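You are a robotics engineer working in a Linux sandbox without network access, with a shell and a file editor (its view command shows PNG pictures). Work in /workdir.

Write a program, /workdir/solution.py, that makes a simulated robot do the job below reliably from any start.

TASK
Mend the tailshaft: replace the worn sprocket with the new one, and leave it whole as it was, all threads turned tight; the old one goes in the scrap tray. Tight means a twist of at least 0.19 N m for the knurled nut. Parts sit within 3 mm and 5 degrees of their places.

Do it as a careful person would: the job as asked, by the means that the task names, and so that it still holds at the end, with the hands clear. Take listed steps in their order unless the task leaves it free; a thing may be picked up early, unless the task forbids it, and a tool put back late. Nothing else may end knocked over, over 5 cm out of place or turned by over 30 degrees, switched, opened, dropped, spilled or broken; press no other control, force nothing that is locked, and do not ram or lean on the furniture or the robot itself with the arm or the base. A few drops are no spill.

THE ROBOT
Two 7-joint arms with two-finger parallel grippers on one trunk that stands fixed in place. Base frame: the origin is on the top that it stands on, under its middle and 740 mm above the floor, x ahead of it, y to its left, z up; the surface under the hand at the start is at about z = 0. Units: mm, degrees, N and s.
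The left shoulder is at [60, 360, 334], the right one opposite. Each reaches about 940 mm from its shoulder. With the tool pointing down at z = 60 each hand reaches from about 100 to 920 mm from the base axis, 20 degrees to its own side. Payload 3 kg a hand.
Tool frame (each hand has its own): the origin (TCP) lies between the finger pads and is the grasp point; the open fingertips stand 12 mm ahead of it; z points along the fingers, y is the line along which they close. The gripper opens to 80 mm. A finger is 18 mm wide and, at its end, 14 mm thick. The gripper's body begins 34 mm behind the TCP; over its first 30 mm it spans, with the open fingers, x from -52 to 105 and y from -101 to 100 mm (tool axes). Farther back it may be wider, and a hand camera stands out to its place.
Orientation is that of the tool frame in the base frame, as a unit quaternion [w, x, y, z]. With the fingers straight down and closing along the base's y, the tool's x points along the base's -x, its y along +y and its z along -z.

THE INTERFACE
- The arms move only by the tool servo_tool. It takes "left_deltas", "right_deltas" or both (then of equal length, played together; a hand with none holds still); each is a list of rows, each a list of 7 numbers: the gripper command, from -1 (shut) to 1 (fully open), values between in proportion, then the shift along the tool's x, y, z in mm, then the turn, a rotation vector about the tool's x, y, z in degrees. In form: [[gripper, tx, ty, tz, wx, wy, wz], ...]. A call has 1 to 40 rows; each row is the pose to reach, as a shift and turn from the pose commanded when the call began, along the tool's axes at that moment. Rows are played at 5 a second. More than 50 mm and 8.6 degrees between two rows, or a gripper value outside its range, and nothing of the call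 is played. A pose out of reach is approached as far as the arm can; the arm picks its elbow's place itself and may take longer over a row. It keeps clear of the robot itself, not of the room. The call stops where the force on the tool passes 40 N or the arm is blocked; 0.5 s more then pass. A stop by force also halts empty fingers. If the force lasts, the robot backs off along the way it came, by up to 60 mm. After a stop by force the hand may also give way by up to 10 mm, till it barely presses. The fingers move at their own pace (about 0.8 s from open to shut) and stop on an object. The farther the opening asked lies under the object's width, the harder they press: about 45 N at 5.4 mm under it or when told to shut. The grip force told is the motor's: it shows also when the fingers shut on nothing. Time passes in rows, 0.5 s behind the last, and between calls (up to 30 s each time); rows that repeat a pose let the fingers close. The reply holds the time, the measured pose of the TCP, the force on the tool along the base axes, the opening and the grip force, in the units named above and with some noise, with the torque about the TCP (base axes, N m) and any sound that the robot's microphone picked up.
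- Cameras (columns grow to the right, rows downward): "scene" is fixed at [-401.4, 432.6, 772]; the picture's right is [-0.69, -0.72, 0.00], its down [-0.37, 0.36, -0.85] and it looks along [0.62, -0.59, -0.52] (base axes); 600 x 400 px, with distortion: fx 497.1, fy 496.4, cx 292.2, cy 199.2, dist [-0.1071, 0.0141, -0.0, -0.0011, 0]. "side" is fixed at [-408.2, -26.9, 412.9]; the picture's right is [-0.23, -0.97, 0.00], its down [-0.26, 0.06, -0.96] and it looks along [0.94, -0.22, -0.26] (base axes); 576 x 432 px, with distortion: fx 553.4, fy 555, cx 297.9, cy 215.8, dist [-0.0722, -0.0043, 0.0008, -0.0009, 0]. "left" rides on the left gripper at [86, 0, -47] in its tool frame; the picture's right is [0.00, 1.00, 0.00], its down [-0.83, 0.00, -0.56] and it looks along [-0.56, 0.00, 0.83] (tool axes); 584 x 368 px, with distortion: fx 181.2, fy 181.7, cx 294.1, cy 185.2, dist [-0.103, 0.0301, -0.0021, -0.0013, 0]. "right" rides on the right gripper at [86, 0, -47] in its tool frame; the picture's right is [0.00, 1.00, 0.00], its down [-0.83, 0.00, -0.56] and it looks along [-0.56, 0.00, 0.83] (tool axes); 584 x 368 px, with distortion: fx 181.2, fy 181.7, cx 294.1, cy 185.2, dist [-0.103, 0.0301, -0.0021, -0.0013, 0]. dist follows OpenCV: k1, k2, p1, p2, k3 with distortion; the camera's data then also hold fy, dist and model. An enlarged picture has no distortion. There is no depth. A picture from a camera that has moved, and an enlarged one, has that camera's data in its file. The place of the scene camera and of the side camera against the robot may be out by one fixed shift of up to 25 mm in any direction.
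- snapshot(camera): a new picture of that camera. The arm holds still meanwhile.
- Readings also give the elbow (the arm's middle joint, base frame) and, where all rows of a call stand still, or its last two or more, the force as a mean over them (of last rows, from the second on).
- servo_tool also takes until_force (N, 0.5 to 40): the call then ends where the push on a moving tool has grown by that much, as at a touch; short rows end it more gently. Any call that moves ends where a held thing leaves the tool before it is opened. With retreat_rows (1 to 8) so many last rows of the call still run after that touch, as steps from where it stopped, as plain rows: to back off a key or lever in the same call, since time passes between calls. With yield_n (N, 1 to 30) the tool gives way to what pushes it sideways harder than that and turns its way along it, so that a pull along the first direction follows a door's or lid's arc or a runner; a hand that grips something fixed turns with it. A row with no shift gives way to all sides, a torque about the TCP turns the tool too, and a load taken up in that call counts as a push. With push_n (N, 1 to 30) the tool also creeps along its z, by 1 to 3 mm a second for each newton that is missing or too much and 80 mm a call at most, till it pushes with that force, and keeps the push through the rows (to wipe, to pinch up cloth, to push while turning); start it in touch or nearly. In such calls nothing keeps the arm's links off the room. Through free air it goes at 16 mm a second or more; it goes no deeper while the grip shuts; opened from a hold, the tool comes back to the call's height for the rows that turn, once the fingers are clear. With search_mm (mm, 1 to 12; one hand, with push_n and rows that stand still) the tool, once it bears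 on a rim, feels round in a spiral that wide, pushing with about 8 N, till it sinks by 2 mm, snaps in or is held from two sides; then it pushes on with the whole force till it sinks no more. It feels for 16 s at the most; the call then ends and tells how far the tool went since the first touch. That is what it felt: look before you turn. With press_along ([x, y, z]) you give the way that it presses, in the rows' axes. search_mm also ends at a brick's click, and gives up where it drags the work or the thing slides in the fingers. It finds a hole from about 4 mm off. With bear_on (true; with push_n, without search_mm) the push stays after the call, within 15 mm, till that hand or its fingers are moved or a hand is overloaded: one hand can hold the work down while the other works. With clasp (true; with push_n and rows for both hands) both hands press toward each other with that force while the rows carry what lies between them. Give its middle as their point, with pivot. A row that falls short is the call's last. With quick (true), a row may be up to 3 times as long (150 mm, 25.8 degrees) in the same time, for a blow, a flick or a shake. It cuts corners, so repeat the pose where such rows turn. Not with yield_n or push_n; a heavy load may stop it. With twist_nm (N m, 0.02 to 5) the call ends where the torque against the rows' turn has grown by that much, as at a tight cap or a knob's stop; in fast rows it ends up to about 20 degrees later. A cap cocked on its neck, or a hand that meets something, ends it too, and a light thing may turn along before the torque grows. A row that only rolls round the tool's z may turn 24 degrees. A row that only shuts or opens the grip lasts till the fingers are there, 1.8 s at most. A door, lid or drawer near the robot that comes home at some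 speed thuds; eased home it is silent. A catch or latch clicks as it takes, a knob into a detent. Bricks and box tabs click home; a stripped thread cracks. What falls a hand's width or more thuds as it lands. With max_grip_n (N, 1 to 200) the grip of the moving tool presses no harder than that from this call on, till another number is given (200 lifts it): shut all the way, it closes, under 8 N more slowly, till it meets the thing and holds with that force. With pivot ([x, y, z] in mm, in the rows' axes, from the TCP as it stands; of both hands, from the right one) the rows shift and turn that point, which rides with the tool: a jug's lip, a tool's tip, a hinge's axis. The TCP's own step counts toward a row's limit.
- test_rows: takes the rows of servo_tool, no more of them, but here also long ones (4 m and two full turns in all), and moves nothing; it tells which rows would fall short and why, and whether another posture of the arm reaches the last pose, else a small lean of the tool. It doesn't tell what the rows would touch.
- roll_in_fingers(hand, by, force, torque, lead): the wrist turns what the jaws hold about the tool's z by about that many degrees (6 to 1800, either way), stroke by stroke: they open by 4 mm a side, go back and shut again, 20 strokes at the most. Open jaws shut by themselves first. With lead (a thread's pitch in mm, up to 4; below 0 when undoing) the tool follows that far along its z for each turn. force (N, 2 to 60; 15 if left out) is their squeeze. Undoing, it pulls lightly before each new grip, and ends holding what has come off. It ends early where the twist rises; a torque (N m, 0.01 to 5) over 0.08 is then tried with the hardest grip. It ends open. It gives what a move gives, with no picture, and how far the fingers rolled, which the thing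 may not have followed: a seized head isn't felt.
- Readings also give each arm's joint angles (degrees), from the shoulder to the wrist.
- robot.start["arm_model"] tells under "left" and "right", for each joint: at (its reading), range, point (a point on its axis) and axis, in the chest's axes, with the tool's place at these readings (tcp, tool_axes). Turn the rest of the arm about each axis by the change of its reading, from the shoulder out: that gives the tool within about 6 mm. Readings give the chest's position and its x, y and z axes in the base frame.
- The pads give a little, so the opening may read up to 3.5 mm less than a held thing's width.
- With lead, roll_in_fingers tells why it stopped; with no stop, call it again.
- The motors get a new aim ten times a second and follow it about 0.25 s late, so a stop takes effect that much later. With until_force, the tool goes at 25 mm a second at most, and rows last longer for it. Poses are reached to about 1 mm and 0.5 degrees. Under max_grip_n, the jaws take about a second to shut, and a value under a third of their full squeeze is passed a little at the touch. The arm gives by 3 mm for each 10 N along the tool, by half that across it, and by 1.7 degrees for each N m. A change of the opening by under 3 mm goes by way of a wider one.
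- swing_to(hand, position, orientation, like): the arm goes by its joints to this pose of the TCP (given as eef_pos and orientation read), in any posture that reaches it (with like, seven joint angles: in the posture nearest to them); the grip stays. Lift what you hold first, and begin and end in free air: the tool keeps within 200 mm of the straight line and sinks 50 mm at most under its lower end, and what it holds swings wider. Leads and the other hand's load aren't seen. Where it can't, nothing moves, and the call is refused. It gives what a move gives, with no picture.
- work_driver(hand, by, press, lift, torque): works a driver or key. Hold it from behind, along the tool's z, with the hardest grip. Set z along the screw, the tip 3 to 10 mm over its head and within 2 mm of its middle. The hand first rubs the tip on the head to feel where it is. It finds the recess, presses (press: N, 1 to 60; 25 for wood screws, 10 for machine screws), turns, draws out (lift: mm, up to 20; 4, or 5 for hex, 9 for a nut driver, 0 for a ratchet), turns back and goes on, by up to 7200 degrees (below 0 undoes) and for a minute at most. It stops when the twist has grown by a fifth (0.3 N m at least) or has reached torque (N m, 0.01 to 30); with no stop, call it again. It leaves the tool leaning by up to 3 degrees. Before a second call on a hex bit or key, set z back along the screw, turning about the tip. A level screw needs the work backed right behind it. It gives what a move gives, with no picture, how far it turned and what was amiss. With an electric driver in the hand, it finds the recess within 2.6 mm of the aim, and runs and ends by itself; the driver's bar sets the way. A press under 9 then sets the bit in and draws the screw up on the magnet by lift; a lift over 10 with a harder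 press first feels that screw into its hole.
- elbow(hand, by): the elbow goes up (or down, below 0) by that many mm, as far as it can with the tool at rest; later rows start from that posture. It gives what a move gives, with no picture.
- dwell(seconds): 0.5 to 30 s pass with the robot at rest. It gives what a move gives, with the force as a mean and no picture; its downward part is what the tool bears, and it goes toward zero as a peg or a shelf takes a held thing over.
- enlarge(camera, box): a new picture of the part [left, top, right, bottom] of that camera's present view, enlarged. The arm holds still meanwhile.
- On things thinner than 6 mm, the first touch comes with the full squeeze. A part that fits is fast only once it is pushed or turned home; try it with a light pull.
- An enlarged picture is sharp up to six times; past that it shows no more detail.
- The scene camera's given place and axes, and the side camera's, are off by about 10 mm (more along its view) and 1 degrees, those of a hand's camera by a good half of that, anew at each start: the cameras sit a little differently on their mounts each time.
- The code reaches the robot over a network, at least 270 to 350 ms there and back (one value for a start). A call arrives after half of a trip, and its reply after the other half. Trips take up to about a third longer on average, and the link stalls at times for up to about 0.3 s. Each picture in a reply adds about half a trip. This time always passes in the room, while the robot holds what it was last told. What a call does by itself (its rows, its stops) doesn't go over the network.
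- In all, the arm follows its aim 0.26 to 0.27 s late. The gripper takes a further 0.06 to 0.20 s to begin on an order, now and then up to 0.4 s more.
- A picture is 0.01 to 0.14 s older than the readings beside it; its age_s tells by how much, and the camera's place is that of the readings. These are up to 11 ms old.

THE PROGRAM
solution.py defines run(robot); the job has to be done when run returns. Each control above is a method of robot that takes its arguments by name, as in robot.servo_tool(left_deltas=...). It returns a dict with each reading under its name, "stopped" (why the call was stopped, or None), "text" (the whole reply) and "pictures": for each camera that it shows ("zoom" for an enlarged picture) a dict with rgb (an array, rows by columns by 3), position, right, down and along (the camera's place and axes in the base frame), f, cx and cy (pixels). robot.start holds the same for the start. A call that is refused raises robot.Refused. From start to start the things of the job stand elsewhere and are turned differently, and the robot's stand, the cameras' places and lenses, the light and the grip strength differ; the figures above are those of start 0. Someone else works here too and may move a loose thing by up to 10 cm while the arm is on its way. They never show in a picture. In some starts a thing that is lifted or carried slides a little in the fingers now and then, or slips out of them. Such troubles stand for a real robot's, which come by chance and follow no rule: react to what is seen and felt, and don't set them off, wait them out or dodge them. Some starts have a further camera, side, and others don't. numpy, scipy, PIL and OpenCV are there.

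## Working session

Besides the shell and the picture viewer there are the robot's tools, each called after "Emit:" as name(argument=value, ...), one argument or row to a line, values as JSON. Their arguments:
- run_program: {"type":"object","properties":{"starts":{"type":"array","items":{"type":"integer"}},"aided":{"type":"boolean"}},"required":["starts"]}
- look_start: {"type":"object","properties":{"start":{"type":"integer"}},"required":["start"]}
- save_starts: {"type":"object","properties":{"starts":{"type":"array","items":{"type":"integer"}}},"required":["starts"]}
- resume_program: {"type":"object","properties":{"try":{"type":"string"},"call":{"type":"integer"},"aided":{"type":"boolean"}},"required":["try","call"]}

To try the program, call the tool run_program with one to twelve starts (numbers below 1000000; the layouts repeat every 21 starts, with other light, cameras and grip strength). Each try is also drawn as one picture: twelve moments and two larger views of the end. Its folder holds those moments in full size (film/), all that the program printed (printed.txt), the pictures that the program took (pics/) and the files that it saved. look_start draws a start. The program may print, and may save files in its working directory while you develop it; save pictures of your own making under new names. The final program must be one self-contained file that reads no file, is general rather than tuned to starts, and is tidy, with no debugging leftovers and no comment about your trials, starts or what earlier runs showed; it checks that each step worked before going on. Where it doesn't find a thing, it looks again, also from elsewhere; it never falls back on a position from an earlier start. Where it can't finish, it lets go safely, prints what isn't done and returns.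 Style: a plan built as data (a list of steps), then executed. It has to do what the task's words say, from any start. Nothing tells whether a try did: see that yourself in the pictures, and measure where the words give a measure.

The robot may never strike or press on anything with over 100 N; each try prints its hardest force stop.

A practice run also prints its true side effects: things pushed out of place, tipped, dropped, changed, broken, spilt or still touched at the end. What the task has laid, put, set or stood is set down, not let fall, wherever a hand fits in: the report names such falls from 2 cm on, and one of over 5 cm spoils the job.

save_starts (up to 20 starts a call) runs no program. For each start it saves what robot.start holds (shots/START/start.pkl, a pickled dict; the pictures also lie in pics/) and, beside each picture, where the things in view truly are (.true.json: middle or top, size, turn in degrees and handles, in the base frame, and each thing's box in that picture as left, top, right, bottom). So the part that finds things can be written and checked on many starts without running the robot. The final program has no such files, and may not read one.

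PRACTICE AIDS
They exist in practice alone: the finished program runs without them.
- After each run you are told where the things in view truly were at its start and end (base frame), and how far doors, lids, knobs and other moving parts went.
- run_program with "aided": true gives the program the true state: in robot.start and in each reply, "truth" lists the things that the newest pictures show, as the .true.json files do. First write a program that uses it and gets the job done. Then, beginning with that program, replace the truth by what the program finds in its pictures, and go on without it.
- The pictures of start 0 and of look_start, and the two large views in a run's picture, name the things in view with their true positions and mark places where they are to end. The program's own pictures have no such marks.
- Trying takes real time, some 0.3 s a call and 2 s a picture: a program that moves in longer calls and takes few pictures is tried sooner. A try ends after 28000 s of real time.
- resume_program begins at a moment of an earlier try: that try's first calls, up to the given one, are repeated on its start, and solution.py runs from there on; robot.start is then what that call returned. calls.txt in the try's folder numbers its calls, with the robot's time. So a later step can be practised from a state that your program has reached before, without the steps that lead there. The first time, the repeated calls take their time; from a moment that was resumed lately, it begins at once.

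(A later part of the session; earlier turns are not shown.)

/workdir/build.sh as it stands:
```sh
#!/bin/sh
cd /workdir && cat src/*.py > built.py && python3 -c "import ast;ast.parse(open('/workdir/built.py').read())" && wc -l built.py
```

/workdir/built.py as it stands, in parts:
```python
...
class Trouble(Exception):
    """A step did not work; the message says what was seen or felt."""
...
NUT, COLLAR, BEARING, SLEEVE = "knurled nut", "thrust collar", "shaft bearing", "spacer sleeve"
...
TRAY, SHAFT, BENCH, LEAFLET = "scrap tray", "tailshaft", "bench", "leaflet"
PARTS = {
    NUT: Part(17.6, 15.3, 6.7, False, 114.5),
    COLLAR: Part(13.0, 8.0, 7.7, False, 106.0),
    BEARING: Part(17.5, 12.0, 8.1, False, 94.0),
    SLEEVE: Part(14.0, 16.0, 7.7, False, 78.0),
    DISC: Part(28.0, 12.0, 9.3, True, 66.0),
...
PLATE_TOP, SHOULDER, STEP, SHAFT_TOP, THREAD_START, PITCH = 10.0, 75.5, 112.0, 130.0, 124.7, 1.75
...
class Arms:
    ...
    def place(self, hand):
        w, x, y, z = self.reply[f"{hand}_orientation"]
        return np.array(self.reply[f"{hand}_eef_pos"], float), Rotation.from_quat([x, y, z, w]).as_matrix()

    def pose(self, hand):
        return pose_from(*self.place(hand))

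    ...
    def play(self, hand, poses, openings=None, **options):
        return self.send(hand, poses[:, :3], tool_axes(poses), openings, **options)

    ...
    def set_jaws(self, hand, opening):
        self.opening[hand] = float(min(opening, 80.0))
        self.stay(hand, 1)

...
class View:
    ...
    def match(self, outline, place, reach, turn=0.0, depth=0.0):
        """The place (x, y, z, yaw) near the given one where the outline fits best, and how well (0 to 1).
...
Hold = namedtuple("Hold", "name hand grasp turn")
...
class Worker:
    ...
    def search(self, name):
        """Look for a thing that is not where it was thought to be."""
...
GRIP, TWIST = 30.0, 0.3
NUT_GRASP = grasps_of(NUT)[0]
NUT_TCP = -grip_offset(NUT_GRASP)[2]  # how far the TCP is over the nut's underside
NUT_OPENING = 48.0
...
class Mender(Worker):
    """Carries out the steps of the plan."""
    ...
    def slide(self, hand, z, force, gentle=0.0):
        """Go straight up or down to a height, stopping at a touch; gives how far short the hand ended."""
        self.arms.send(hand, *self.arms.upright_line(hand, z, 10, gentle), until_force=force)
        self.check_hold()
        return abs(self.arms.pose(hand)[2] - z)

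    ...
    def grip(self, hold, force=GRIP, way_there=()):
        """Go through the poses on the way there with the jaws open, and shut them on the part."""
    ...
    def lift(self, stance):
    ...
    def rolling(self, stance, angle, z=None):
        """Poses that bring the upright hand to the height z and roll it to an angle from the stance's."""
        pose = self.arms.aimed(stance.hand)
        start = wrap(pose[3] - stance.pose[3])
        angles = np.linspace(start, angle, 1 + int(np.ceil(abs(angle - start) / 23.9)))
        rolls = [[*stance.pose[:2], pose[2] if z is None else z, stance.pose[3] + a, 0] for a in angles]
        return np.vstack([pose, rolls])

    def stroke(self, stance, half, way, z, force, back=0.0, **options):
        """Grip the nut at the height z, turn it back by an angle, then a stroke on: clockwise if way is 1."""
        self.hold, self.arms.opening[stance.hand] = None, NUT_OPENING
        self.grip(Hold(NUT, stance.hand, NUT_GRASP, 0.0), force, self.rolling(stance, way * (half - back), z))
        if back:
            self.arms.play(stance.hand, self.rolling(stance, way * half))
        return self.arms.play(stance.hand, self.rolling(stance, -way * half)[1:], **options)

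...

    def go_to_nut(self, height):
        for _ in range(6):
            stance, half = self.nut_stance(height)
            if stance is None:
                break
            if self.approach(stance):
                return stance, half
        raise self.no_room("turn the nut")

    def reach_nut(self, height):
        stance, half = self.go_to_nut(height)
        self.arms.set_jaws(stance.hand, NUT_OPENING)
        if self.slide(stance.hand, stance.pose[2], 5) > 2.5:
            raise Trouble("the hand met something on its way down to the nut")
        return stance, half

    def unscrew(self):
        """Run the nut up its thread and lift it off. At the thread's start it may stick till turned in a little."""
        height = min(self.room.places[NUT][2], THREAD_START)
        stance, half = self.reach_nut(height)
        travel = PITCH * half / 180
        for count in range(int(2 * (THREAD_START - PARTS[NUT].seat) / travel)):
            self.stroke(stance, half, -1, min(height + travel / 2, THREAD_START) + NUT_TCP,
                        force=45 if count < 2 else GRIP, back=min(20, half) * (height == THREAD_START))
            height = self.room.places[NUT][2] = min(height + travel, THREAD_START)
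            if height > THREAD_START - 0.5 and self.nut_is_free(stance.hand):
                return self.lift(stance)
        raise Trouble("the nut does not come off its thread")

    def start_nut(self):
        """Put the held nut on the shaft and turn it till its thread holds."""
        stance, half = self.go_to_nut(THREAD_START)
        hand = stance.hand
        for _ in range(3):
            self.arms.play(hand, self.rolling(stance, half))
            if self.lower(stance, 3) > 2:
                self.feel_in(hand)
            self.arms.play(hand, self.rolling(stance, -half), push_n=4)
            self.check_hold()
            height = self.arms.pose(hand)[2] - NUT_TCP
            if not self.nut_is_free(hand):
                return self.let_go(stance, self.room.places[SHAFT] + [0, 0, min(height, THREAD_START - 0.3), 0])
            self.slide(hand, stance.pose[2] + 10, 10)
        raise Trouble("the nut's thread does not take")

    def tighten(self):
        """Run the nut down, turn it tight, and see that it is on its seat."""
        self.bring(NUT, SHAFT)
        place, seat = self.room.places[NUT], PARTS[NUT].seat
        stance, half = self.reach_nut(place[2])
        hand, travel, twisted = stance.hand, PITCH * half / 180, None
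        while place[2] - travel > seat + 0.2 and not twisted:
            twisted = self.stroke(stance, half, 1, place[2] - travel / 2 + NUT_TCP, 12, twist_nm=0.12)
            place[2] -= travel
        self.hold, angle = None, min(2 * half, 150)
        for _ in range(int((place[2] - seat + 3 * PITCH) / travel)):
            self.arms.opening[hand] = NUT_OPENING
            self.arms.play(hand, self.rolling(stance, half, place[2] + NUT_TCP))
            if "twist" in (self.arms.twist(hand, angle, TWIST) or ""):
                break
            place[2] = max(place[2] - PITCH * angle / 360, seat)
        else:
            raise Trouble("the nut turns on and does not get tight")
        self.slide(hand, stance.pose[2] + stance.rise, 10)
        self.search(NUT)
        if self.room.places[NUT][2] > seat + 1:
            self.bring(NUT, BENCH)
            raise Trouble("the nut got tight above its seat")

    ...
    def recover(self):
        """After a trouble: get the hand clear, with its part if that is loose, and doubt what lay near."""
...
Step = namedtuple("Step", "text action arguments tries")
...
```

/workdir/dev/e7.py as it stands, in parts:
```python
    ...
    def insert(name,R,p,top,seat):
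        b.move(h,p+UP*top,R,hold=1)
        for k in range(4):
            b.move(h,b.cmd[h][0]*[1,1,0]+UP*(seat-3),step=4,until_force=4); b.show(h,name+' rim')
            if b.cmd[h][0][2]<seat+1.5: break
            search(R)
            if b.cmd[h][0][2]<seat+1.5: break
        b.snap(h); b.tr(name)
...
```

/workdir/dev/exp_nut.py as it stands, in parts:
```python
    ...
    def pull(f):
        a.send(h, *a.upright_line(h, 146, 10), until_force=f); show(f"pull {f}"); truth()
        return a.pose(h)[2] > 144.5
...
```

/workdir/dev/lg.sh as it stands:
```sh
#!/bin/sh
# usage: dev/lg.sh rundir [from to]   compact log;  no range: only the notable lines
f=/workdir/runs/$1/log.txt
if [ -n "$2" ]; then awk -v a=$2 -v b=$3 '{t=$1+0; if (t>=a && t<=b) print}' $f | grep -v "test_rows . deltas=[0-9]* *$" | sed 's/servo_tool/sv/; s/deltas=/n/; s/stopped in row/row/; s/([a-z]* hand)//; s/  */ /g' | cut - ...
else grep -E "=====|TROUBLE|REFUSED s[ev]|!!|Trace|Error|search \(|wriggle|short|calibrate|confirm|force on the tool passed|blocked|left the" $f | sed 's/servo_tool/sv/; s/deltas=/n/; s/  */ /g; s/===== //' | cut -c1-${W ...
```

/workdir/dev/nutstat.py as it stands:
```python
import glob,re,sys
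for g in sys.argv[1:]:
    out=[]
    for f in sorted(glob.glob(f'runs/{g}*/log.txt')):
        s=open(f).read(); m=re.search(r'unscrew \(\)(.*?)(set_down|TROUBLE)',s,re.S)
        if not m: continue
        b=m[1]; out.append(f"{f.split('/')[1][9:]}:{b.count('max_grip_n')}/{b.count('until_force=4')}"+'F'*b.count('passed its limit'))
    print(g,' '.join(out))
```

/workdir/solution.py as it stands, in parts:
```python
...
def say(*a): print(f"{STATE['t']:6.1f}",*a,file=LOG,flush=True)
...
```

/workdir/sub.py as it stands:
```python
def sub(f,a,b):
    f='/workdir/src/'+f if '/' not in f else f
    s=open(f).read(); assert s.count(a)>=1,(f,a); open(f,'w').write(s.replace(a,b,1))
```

```bash
cd /workdir; python3 - <<'E'
import glob,re,numpy as np
# rise of the hand in pull tests
R={'unscrew':[], 'start_nut':[]}
for f in sorted(glob.glob('runs/02[6-9]*/log.txt')+glob.glob('runs/03[04]*/log.txt')):
    L=open(f).read().split('\n'); ctx=None; z=None
    for i,l in enumerate(L):
        m=re.match(r'\s*[\d.]+ (unscrew|start_nut|set_down|=====|slide_on)',l)
        if m: ctx=m[1]
        m=re.search(r'#\d+ servo_tool.*?\[[-\d.]+ [-\d.]+ ([-\d.]+) ',l)
        if m:
            if 'deltas=1 until_force=4' in l and ctx in R: R[ctx].append((round(float(m[1])-z,1),'STOP' in l))
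            z=float(m[1])
for k,v in R.items():
    print(k,'stopped',np.unique([a for a,b in v if b],return_counts=True),'\n  not stopped',sorted(a for a,b in v if not b))
E
cat mk.sh; grep -n "CUT" dev/*.py | head -3
```

```text
unscrew stopped (array([-0.1,  0. ,  0.1,  0.2,  0.5,  0.6,  1. ,  1.3,  1.6,  1.9,  2. ,
        2.2,  2.3,  2.4,  2.5,  2.6,  2.7,  3.2,  3.4]), array([ 3, 88,  6,  4,  1,  1,  2,  1,  1,  2,  1,  1,  1,  2,  2,  1,  1,
        1,  1])) 
  not stopped [0.8, 0.9, 1.4, 1.6, 1.7, 1.8, 2.0, 2.1, 2.1, 2.2, 2.2, 2.2, 2.3, 2.3, 2.4, 2.4, 2.4, 2.4, 2.4, 2.4, 2.5, 2.5, 2.5, 2.5, 2.6, 2.6, 2.6, 2.7, 2.7, 2.8, 2.8, 2.8, 2.8, 2.8, 2.9, 2.9, 3.0, 3.0, 3.0, 3.1, 3.1, 3.3, 3.3, 3.4, 3.4, 3.4, 3.4, 3.5, 3.5, 3.6, 3.6, 3.6, 3.6, 3.6, 3.8, 3.8, 4.0, 4.1, 4.2, 4.9, 5.0, 5.3]
start_nut stopped (array([0. , 0.1, 0.2]), array([50,  6,  1])) 
  not stopped []
#!/bin/sh
# usage: ./mk.sh [extra python appended]
cd /workdir && ./build.sh && (cat built.py dev/log.py; echo "$1") > solution.py
dev/log.py:77:    PLAN=[x._replace(action=step(x.text,x.action)) for x in (CUT(PLAN) if 'CUT' in globals() else PLAN)]
dev/probe.py:37:CUT=lambda p:p[:1]+[Step('probe',probe,(),1)]
dev/tip.py:17:def CUT(p):
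```

```bash
cd /workdir; python3 - <<'E'
import sys; sys.path.insert(0,'/workdir')
from sub import sub
s=open('src/80_job.py').read()
a=s.index('    def stroke('); b=s.index('    def go_to_nut(')
s=s[:a]+'''    def grip_nut(self, stance, angle, height, force):
        """Roll the open hand to an angle, and grip the nut whose underside is at that height."""
        self.hold, self.arms.opening[stance.hand] = None, NUT_OPENING
        self.grip(Hold(NUT, stance.hand, NUT_GRASP, 0.0), force, self.rolling(stance, angle, height + NUT_TCP))

    def turn_nut(self, stance, angle, z=None, **options):
        return self.arms.play(stance.hand, self.rolling(stance, angle, z)[1:], **options)

    def nut_is_free(self, hand):
        """Whether the gripped nut follows a light pull."""
        z = self.arms.pose(hand)[2]
        self.slide(hand, z + 5, 4)
        return self.arms.pose(hand)[2] > z + 0.8

'''+s[b:]
a=s.index('    def unscrew('); b=s.index('    def start_nut(')
s=s[:a]+'''    def unscrew(self):
        """Run the nut up its thread under a light pull, and lift it off."""
        height = min(self.room.places[NUT][2], THREAD_START)
        stance, half = self.reach_nut(height)
        travel = PITCH * half / 180
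        for count in range(int(2 * (THREAD_START - PARTS[NUT].seat) / travel)):
            back = min(20, half) * (height == THREAD_START)  # there it may stick till it is turned in a little
            self.grip_nut(stance, back - half, height, 45 if count < 2 else GRIP)
            if back:
                self.turn_nut(stance, -half)
            height = self.room.places[NUT][2] = min(height + travel, THREAD_START)
            near_top = height > THREAD_START - 1
            self.turn_nut(stance, half, height + NUT_TCP + 1.5 * near_top, **({"twist_nm": 0.15} if back else {}))
            if near_top and self.nut_is_free(stance.hand):
                return self.lift(stance)
        raise Trouble("the nut does not come off its thread")

'''+s[b:]
open('src/80_job.py','w').write(s)
sub('80_job.py','''            twisted = self.stroke(stance, half, 1, place[2] - travel / 2 + NUT_TCP, 12, twist_nm=0.12)
''','''            self.grip_nut(stance, half, place[2] - travel / 2, 12)
            twisted = self.turn_nut(stance, -half, twist_nm=0.12)
''')
E
cat > dev/nutdrop.py <<'E'
def _drop(m):
    h=m.hand; m.unscrew(); m.arms.set_jaws(h,50); m.hold=None; m.room.places[NUT]=m.room.places[SHAFT]+0; m.room.lost.add(NUT); say('set_down DROPPED'); m.recover()
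def CUT(p): return p[:2]+[Step('drop',_drop,(),1),p[2],Step('on',Mender.bring,(NUT,SHAFT),3),Step('off',Mender.bring,(NUT,BENCH),3)]
E
./mk.sh "JPG=1"; cat dev/nutdrop.py >> solution.py; awk 'length>120' built.py
```

```text
1865 built.py
```

Emit:
run_program(
  starts=[106,107,105,100,46,34,19,53],
  aided=true,
)

```text
start 106: the program ran to its end; ended at 703 s after 267 calls; force stops 0; side effects: none; picture: runs/035_start106/film.png
truly, at the start (base frame, mm): guide disc middle [215.0, 0.0, 32.0], turned -90.0 degrees; new sprocket middle [327.0, 212.0, 14.0], turned -127.0 degrees; guide disc middle [215.0, 0.0, 72.0], turned -90.0 degrees; spacer sleeve middle [215.0, 0.0, 86.0], turned -90.0 degrees; shaft bearing middle [215.0, 0.0, 100.0], turned -90.0 degrees; thrust collar middle [215.0, 0.0, 110.0], turned -90.0 degrees; knurled nut middle [215.0, 0.0, 122.0], turned -90.0 degrees; worn sprocket middle [215.0, 0.0, 52.0], turned -90.0 degrees; scrap tray top [220.0, -212.0, 4.0], turned -101.0 degrees; leaflet middle [555.0, 98.0, 133.0], turned -73.0 degrees
truly, at the end (base frame, mm): guide disc middle [215.0, 0.0, 32.0], turned -90.0 degrees; new sprocket middle [327.0, 212.0, 14.0], turned -127.0 degrees; guide disc middle [215.0, 0.0, 72.0], turned -90.0 degrees; spacer sleeve middle [215.0, 0.0, 86.0], turned -90.0 degrees; shaft bearing middle [215.0, 0.0, 100.0], turned -90.0 degrees; thrust collar middle [215.0, 0.0, 110.0], turned -90.0 degrees; knurled nut middle [161.0, 337.0, 17.0], turned -24.0 degrees; worn sprocket middle [215.0, 0.0, 52.0], turned -90.0 degrees
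Stopped, as no picture shows the knurled nut. Not done: take the knurled nut off; on; off.

start 107: the program ran to its end; ended at 265 s after 116 calls; force stops 0; side effects: none; picture: runs/035_start107/film.png
truly, at the start (base frame, mm): guide disc middle [152.0, -131.0, 32.0], turned -45.0 degrees; new sprocket middle [41.0, -189.0, 14.0], turned 33.0 degrees; guide disc middle [152.0, -131.0, 72.0], turned -45.0 degrees; spacer sleeve middle [152.0, -131.0, 86.0], turned -45.0 degrees; shaft bearing middle [152.0, -131.0, 100.0], turned -45.0 degrees; thrust collar middle [152.0, -131.0, 110.0], turned -45.0 degrees; knurled nut middle [152.0, -131.0, 122.0], turned -45.0 degrees; worn sprocket middle [152.0, -131.0, 52.0], turned -45.0 degrees; scrap tray top [260.0, -276.0, 4.0], turned -61.0 degrees; leaflet middle [446.0, -17.0, 133.0], turned -25.0 degrees
truly, at the end (base frame, mm): guide disc middle [152.0, -131.0, 32.0], turned -45.0 degrees; new sprocket middle [41.0, -189.0, 14.0], turned 33.0 degrees; guide disc middle [152.0, -131.0, 72.0], turned -45.0 degrees; spacer sleeve middle [152.0, -131.0, 86.0], turned -45.0 degrees; shaft bearing middle [152.0, -131.0, 100.0], turned -45.0 degrees; thrust collar middle [152.0, -131.0, 110.0], turned -45.0 degrees; knurled nut middle [399.0, -240.0, 8.0], turned -91.0 degrees; worn sprocket middle [152.0, -131.0, 52.0], turned -45.0 degrees; scrap tray top [260.0, -276.0, 4.0], turned -61.0 degrees
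The tailshaft is mended.

start 105: the program ran to its end; ended at 158 s after 62 calls; force stops 0; side effects: none; picture: runs/035_start105/film.png
truly, at the start (base frame, mm): guide disc middle [223.0, -202.0, 32.0], turned -45.0 degrees; new sprocket middle [289.0, -107.0, 14.0], turned -156.0 degrees; guide disc middle [223.0, -202.0, 72.0], turned -45.0 degrees; spacer sleeve middle [223.0, -202.0, 86.0], turned -45.0 degrees; shaft bearing middle [223.0, -202.0, 100.0], turned -45.0 degrees; thrust collar middle [223.0, -202.0, 110.0], turned -45.0 degrees; knurled nut middle [223.0, -202.0, 122.0], turned -45.0 degrees; worn sprocket middle [223.0, -202.0, 52.0], turned -45.0 degrees; scrap tray top [370.0, -308.0, 4.0], turned -46.0 degrees; leaflet middle [507.0, 10.0, 133.0], turned -62.0 degrees; scrap tray middle [370.0, -308.0, 15.0], turned -46.0 degrees
truly, at the end (base frame, mm): guide disc middle [223.0, -202.0, 32.0], turned -45.0 degrees; new sprocket middle [289.0, -107.0, 14.0], turned -156.0 degrees; guide disc middle [223.0, -202.0, 72.0], turned -45.0 degrees; spacer sleeve middle [223.0, -202.0, 86.0], turned -45.0 degrees; shaft bearing middle [223.0, -202.0, 100.0], turned -45.0 degrees; thrust collar middle [223.0, -202.0, 110.0], turned -45.0 degrees; knurled nut middle [223.0, -202.0, 132.0], turned 174.0 degrees; worn sprocket middle [223.0, -202.0, 52.0], turned -45.0 degrees; scrap tray top [370.0, -308.0, 4.0], turned -46.0 degrees
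Stopped, as the knurled nut does not lift off. Not done: drop; take the knurled nut off; on; off.

start 100: the program ran to its end; ended at 259 s after 112 calls; force stops 0; side effects: none; picture: runs/035_start100/film.png
truly, at the start (base frame, mm): guide disc middle [223.0, -202.0, 32.0], turned -45.0 degrees; new sprocket middle [79.0, -142.0, 14.0], turned -112.0 degrees; guide disc middle [223.0, -202.0, 72.0], turned -45.0 degrees; spacer sleeve middle [223.0, -202.0, 86.0], turned -45.0 degrees; shaft bearing middle [223.0, -202.0, 100.0], turned -45.0 degrees; thrust collar middle [223.0, -202.0, 110.0], turned -45.0 degrees; knurled nut middle [223.0, -202.0, 122.0], turned -45.0 degrees; worn sprocket middle [223.0, -202.0, 52.0], turned -45.0 degrees; scrap tray top [401.0, -312.0, 4.0], turned -81.0 degrees; leaflet middle [487.0, 27.0, 133.0], turned -34.0 degrees; scrap tray middle [401.0, -312.0, 15.0], turned -81.0 degrees
truly, at the end (base frame, mm): guide disc middle [223.0, -202.0, 32.0], turned -45.0 degrees; new sprocket middle [79.0, -142.0, 14.0], turned -112.0 degrees; guide disc middle [223.0, -202.0, 72.0], turned -45.0 degrees; spacer sleeve middle [223.0, -202.0, 86.0], turned -45.0 degrees; shaft bearing middle [223.0, -202.0, 100.0], turned -45.0 degrees; thrust collar middle [223.0, -202.0, 110.0], turned -45.0 degrees; knurled nut middle [400.0, -161.0, 8.0], turned -117.0 degrees; worn sprocket middle [223.0, -202.0, 52.0], turned -45.0 degrees; scrap tray top [401.0, -312.0, 4.0], turned -81.0 degrees
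The tailshaft is mended.

start 46: the program ran to its end; ended at 230 s after 108 calls; force stops 0; side effects: none; picture: runs/035_start46/film.png
truly, at the start (base frame, mm): guide disc middle [223.0, -202.0, 32.0], turned -45.0 degrees; new sprocket middle [172.0, -96.0, 14.0], turned 105.0 degrees; guide disc middle [223.0, -202.0, 72.0], turned -45.0 degrees; spacer sleeve middle [223.0, -202.0, 86.0], turned -45.0 degrees; shaft bearing middle [223.0, -202.0, 100.0], turned -45.0 degrees; thrust collar middle [223.0, -202.0, 110.0], turned -45.0 degrees; knurled nut middle [223.0, -202.0, 122.0], turned -45.0 degrees; worn sprocket middle [223.0, -202.0, 52.0], turned -45.0 degrees; scrap tray top [383.0, -404.0, 4.0], turned -74.0 degrees; leaflet middle [474.0, -113.0, 133.0], turned -56.0 degrees; scrap tray middle [383.0, -404.0, 15.0], turned -74.0 degrees
truly, at the end (base frame, mm): guide disc middle [223.0, -202.0, 32.0], turned -45.0 degrees; new sprocket middle [172.0, -96.0, 14.0], turned 105.0 degrees; guide disc middle [223.0, -202.0, 72.0], turned -45.0 degrees; spacer sleeve middle [223.0, -202.0, 86.0], turned -45.0 degrees; shaft bearing middle [223.0, -202.0, 100.0], turned -45.0 degrees; thrust collar middle [223.0, -202.0, 110.0], turned -45.0 degrees; knurled nut middle [381.0, -240.0, 8.0], turned 164.0 degrees; worn sprocket middle [223.0, -202.0, 52.0], turned -45.0 degrees; scrap tray top [383.0, -404.0, 4.0], turned -74.0 degrees
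Trying again, as the knurled nut has left the fingers.
The tailshaft is mended.

start 34: the program ran to its end; ended at 313 s after 139 calls; force stops 1, the hardest at 42 N; side effects: none; picture: runs/035_start34/film.png
truly, at the start (base frame, mm): guide disc middle [131.0, 11.0, 32.0], turned 45.0 degrees; new sprocket middle [-81.0, -208.0, 14.0], turned 137.0 degrees; guide disc middle [131.0, 11.0, 72.0], turned 45.0 degrees; spacer sleeve middle [131.0, 11.0, 86.0], turned 45.0 degrees; shaft bearing middle [131.0, 11.0, 100.0], turned 45.0 degrees; thrust collar middle [131.0, 11.0, 110.0], turned 45.0 degrees; knurled nut middle [131.0, 11.0, 122.0], turned 45.0 degrees; worn sprocket middle [131.0, 11.0, 52.0], turned 45.0 degrees; scrap tray top [289.0, 59.0, 4.0], turned 31.0 degrees
truly, at the end (base frame, mm): guide disc middle [131.0, 11.0, 32.0], turned 45.0 degrees; new sprocket middle [-81.0, -208.0, 14.0], turned 137.0 degrees; guide disc middle [131.0, 11.0, 72.0], turned 45.0 degrees; spacer sleeve middle [131.0, 11.0, 86.0], turned 45.0 degrees; shaft bearing middle [131.0, 11.0, 100.0], turned 45.0 degrees; thrust collar middle [131.0, 10.0, 110.0], turned 46.0 degrees; knurled nut middle [96.0, 224.0, 8.0], turned -56.0 degrees; worn sprocket middle [131.0, 11.0, 52.0], turned 45.0 degrees; scrap tray top [289.0, 59.0, 4.0], turned 31.0 degrees; scrap tray middle [289.0, 59.0, 15.0], turned 31.0 degrees; leaflet middle [-153.0, 108.0, 133.0], turned 43.0 degrees
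Trying again, as the jaws closed to 11 mm on the knurled nut.
Trying again, as the jaws closed to 11 mm on the knurled nut.
Trying again, as the jaws closed to 11 mm on the knurled nut.
Trying again, as the jaws closed to 11 mm on the knurled nut.
Trying again, as the jaws closed to 12 mm on the knurled nut.
Trying again, as the jaws closed to 12 mm on the knurled nut.
Stopped, as the jaws closed to 11 mm on the knurled nut. Not done: take the knurled nut off; on; off.

start 19: the program ran to its end; ended at 245 s after 108 calls; force stops 0; side effects: none; picture: runs/035_start19/film.png
truly, at the start (base frame, mm): guide disc middle [215.0, -50.0, 32.0], turned -90.0 degrees; new sprocket middle [205.0, 71.0, 14.0], turned -16.0 degrees; guide disc middle [215.0, -50.0, 72.0], turned -90.0 degrees; spacer sleeve middle [215.0, -50.0, 86.0], turned -90.0 degrees; shaft bearing middle [215.0, -50.0, 100.0], turned -90.0 degrees; thrust collar middle [215.0, -50.0, 110.0], turned -90.0 degrees; knurled nut middle [215.0, -50.0, 122.0], turned -90.0 degrees; worn sprocket middle [215.0, -50.0, 52.0], turned -90.0 degrees; scrap tray top [357.0, -214.0, 4.0], turned -75.0 degrees; leaflet middle [582.0, -100.0, 133.0], turned -89.0 degrees; scrap tray middle [357.0, -214.0, 15.0], turned -75.0 degrees
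truly, at the end (base frame, mm): guide disc middle [215.0, -50.0, 32.0], turned -90.0 degrees; new sprocket middle [205.0, 71.0, 14.0], turned -16.0 degrees; guide disc middle [215.0, -50.0, 72.0], turned -90.0 degrees; spacer sleeve middle [215.0, -50.0, 86.0], turned -90.0 degrees; shaft bearing middle [215.0, -50.0, 100.0], turned -90.0 degrees; thrust collar middle [215.0, -50.0, 110.0], turned -90.0 degrees; knurled nut middle [401.0, -40.0, 8.0], turned 131.0 degrees; worn sprocket middle [215.0, -50.0, 52.0], turned -90.0 degrees; scrap tray top [357.0, -214.0, 4.0], turned -75.0 degrees
The tailshaft is mended.

start 53: the program ran to its end; ended at 262 s after 111 calls; force stops 0; side effects: none; picture: runs/035_start53/film.png
truly, at the start (base frame, mm): guide disc middle [223.0, 202.0, 32.0], turned -135.0 degrees; new sprocket middle [310.0, 338.0, 14.0], turned 168.0 degrees; guide disc middle [223.0, 202.0, 72.0], turned -135.0 degrees; spacer sleeve middle [223.0, 202.0, 86.0], turned -135.0 degrees; shaft bearing middle [223.0, 202.0, 100.0], turned -135.0 degrees; thrust collar middle [223.0, 202.0, 110.0], turned -135.0 degrees; knurled nut middle [223.0, 202.0, 122.0], turned -135.0 degrees; worn sprocket middle [223.0, 202.0, 52.0], turned -135.0 degrees; scrap tray top [66.0, 162.0, 4.0], turned -138.0 degrees
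truly, at the end (base frame, mm): guide disc middle [223.0, 202.0, 32.0], turned -135.0 degrees; new sprocket middle [310.0, 338.0, 14.0], turned 168.0 degrees; guide disc middle [223.0, 202.0, 72.0], turned -135.0 degrees; spacer sleeve middle [223.0, 202.0, 86.0], turned -135.0 degrees; shaft bearing middle [223.0, 202.0, 100.0], turned -135.0 degrees; thrust collar middle [223.0, 202.0, 110.0], turned -135.0 degrees; knurled nut middle [240.0, 21.0, 8.0], turned -120.0 degrees; worn sprocket middle [223.0, 202.0, 52.0], turned -135.0 degrees; scrap tray top [66.0, 162.0, 4.0], turned -138.0 degrees
The tailshaft is mended.
```

```bash
cd /workdir; for s in 106 105 34; do cp runs/035_start$s/log.pkl data/k/035_start$s.pkl; done; python3 dev/nutstat.py 035; W=170 dev/lg.sh 035_start105 125 160; echo; W=190 dev/lg.sh 035_start34 175 245
```

```text
035 100:14/3 105:12/1 106:13/2 107:14/3 19:13/2 34:20/3 46:13/2 53:14/3
 129.3 #49 sv l n11 max_grip_n=30.0 [221.0 -200.3 136.5 -39.0 0.2] w 35.0 F [-0.4 0.7 -0.1] 
 132.0 #50 sv l n9 [223.5 -202.2 137.3 129.4 -0.3] w 34.6 F [-0.2 -6.0 0.2] 
 137.2 #51 sv l n11 max_grip_n=30.0 [221.8 -200.8 137.6 -39.2 0.1] w 35.2 F [-3.2 0.0 -0.3] 
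 140.0 #52 sv l n9 [223.4 -202.4 138.5 129.1 -0.3] w 35.2 F [5.1 -9.7 -5.6] 
 141.5 #53 sv l n1 until_force=4 [222.7 -201.7 139.4 129.1 -0.3] w 35.2 F [-1.4 1.3 3.0] STOP row 1 : touch 
 143.2 #54 sv l n3 until_force=15 [221.0 -199.6 143.5 129.1 0.0] w 34.2 F [-4.6 6.7 7.6] STOP row 2 : touch 
 144.9 #55 sv l n4 yield_n=1.5 [221.0 -199.6 143.5 129.1 -0.1] w 34.2 F [2.6 -1.4 0.3] 
 146.3 #56 sv l n2 until_force=15 [220.5 -199.0 144.8 129.1 0.1] w 34.2 F [-1.7 2.1 2.9] STOP row 2 : touch 
 148.0 #57 sv l n4 yield_n=1.5 [220.5 -198.9 144.8 129.1 0.1] w 34.2 F [0.5 -0.7 -0.5] 
 149.5 #58 sv l n2 until_force=15 [220.3 -198.6 146.4 129.1 0.0] w 34.1 F [0.0 2.4 3.1] STOP row 2 : touch 
 151.2 #59 sv l n4 yield_n=1.5 [220.3 -198.6 146.4 129.1 0.0] w 34.1 F [-0.1 0.3 -0.2] 
 151.2 TROUBLE in unscrew : the knurled nut does not lift off
 151.2 recover ()
 152.5 #60 sv l n1 [220.3 -198.6 146.3 129.1 0.0] w 50.2 F [0.8 0.5 0.4] 
 155.2 #61 sv l n5 until_force=20 [219.9 -197.7 190.2 129.1 0.0] w 50.2 F [0.4 0.1 -0.1] 
 158.3 #62 swing_to l [424.7 35.1 723.1 165.5 -26.9] w 50.2 F [0.0 -0.1 -0.6] q [26, -23, 9, 96, 13, 73, 26] 
 158.3 end {'scrap tray': '[369.5 -305.0 0.0 134.6]', 'tailshaft': '[221.9 -201.0 0.0 -44.8]', 'new sprocket': '[293.6 -107.8 0.0 24.3]', 'knurled nut': '[221.9 -201.0 12

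 177.4 #74 sv l n8 max_grip_n=30.0 [130.2 11.4 138.2 -54.1 -0.1] w 35.2 F [2.9 0.8 -0.1] 
 179.6 #75 sv l n6 [130.1 10.1 139.4 54.3 -0.1] w 35.2 F [3.1 -4.8 0.1] 
 180.7 #76 sv l n1 until_force=4 [130.2 11.2 143.6 54.1 0.2] w 35.2 F [-0.3 -1.7 0.0] 
 182.1 #77 sv l n2 until_force=15 [129.4 11.3 158.7 54.1 0.3] w 35.2 F [0.0 0.3 -1.0] 
 183.4 #78 sv l n1 [129.2 11.4 159.6 54.1 0.3] w 50.1 F [0.1 -0.2 0.8] !! heard: thud 
 183.4 set_down DROPPED
 183.4 recover ()
 184.6 #79 sv l n1 [129.2 11.4 159.6 54.1 0.3] w 65.9 F [0.2 -0.7 0.2] 
 186.8 #80 sv l n4 until_force=20 [130.1 10.9 189.9 54.1 0.3] w 65.9 F [0.4 0.4 -0.1] 
 186.8 ===== take the knurled nut off
 186.8 search ('knurled nut',)
 186.8 #81 enlarge l pic 10 
 186.8 match knurled nut from [129.9 11.0 114.5 45.4] -> [131.6 10.7 114.5 45.4] q 0.08 true [96.0, 224.0, 8.0] yaw -56.0 tilt 180
 186.8 match knurled nut from [129.9 11.0 124.7 45.4] -> [127.4 8.4 124.7 45.4] q 0.03 true [96.0, 224.0, 8.0] yaw -56.0 tilt 180
 186.8 match knurled nut from [129.9 11.0 130.0 45.4] -> [128.7 12.9 130.0 45.4] q 0.05 true [96.0, 224.0, 8.0] yaw -56.0 tilt 180
 186.8 #82 snapshot l pic 11 
 186.8 sightings scrap tray 1 views ['[288.6 62.0 0.0 30.8] 0.78', '[228.8 3.7 0.0 54.8] 0.43'] true [289.0, 59.0, 15.0] yaw 31.0 tilt 0
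 186.8 sightings knurled nut 1 views ['[-65.7 -177.5 0.0 0.0] 0.65', '[63.5 -256.5 0.0 0.0] 0.58', '[47.8 176.0 0.0 0.0] 0.58'] true [96.0, 224.0, 8.0] yaw -56.0 tilt 180
 186.8 #83 enlarge l pic 12 
 186.8 match knurled nut from [47.8 176.0 0.0 0.0] -> [48.0 175.8 0.0 0.0] q 0.16 true [96.0, 224.0, 8.0] yaw -56.0 tilt 180 upright
 186.8 #84 enlarge l pic 13 cpu 2.8
 186.8 match knurled nut from [-65.7 -177.5 0.0 0.0] -> [-51.0 -189.2 0.0 0.0] q 0.28 true [96.0, 224.0, 8.0] yaw -56.0 tilt 180 upright
 186.8 #85 enlarge l pic 14 cpu 4.0
 186.8 match knurled nut from [63.5 -256.5 0.0 0.0] -> [53.4 -266.8 0.0 0.0] q 0.30 true [96.0, 224.0, 8.0] yaw -56.0 tilt 180 upright
 186.8 #86 enlarge l pic 15 cpu 3.7
 186.8 match knurled nut from [36.1 -259.9 0.0 0.0] -> [51.9 -268.4 0.0 0.0] q 0.33 true [96.0, 224.0, 8.0] yaw -56.0 tilt 180 upright
 186.8 #87 enlarge l pic 16 cpu 3.7
 186.8 match knurled nut from [411.1 -116.1 0.0 0.0] -> [403.4 -122.7 0.0 0.0] q 0.05 true [96.0, 224.0, 8.0] yaw -56.0 tilt 180 upright
 186.8 approach left [189.9 11.0 230.0 150.0 30.0] rise 0 cost 7
 209.2 #88 swing_to l [190.1 11.5 229.5 149.9 30.0] w 65.9 F [-0.4 0.2 -0.2] q [75, -7, -13, 141, 15, 72, 25] cpu 1.9
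 209.2 #89 enlarge l pic 17 
 209.2 match knurled nut from [129.9 11.0 114.5 45.4] -> [132.1 11.4 114.5 45.4] q 0.45 true [96.0, 224.0, 8.0] yaw -56.0 tilt 180
 209.2 match knurled nut from [129.9 11.0 124.7 45.4] -> [131.9 9.7 124.7 45.4] q 0.31 true [96.0, 224.0, 8.0] yaw -56.0 tilt 180
 209.2 match knurled nut from [129.9 11.0 130.0 45.4] -> [129.7 14.0 130.0 45.4] q 0.30 true [96.0, 224.0, 8.0] yaw -56.0 tilt 180
 209.2 unscrew ()
 209.2 approach left [129.9 11.0 128.1 0.0 0.0] rise 32 cost 82
 212.5 #90 swing_to l [209.4 140.9 156.2 114.6 56.2] w 65.9 F [0.6 -0.2 0.4] q [31, 9, 25, 142, -4, 87, -12] 
 215.4 #91 swing_to l [280.4 44.9 181.8 53.7 31.6] w 65.9 F [0.3 0.1 -0.2] q [-26, 35, 94, 142, -56, 83, -22] 
 217.3 #92 swing_to l [129.7 10.8 159.9 -0.3 0.0] w 65.9 F [0.5 -0.2 -0.7] q [-28, 66, 97, 157, -74, 70, -52] 
 219.3 #94 sv l n1 [130.1 10.9 159.7 -0.1 -0.1] w 47.5 F [0.7 -0.3 0.3] 
 221.6 #95 sv l n4 until_force=5 [130.6 11.0 127.9 -0.1 -0.1] w 47.5 F [0.6 0.1 0.1] 
 224.4 #96 sv l n6 max_grip_n=45 [130.6 11.0 127.6 -54.3 0.1] w 11.4 F [-1.0 -0.1 -0.1] 
 224.4 TROUBLE in unscrew : the jaws closed to 11 mm on the knurled nut
 224.4 recover ()
 226.0 #97 sv l n1 [130.6 11.0 127.5 -54.3 0.1] w 50.6 F [0.3 0.5 0.5] 
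 229.5 #98 sv l n7 until_force=20 [130.3 11.6 190.7 -54.3 0.1] w 50.6 F [0.4 0.4 0.6] 
 229.5 ===== take the knurled nut off
 229.5 unscrew ()
 229.5 approach left [129.9 11.0 128.1 0.0 0.0] rise 32 cost 80
 231.9 #99 swing_to l [130.0 10.9 159.8 -0.1 -0.1] w 50.6 F [0.1 -1.0 -0.2] q [-28, 66, 97, 157, -73, 71, -52] 
 233.8 #101 sv l n1 [130.0 11.0 159.8 -0.2 -0.1] w 48.4 F [0.7 0.4 0.5] 
 236.0 #102 sv l n4 until_force=5 [130.0 10.1 128.0 -0.2 -0.1] w 48.4 F [-0.2 0.6 0.7] 
 238.9 #103 sv l n6 max_grip_n=45 [130.2 11.3 127.9 -54.3 -0.1] w 11.3 F [1.6 2.3 0.5] 
 238.9 TROUBLE in unscrew : the jaws closed to 11 mm on the knurled nut
 238.9 recover ()
 240.3 #104 sv l n1 [129.3 10.9 127.8 -54.3 -0.1] w 50.2 F [-0.2 -0.7 -0.1] 
 243.8 #105 sv l n7 until_force=20 [129.5 11.1 190.0 -54.3 -0.1] w 50.2 F [-0.5 0.6 -0.6] 
 243.8 ===== take the knurled nut off
 243.8 unscrew ()
 243.8 approach left [129.9 11.0 128.1 0.0 0.0] rise 32 cost 80
```

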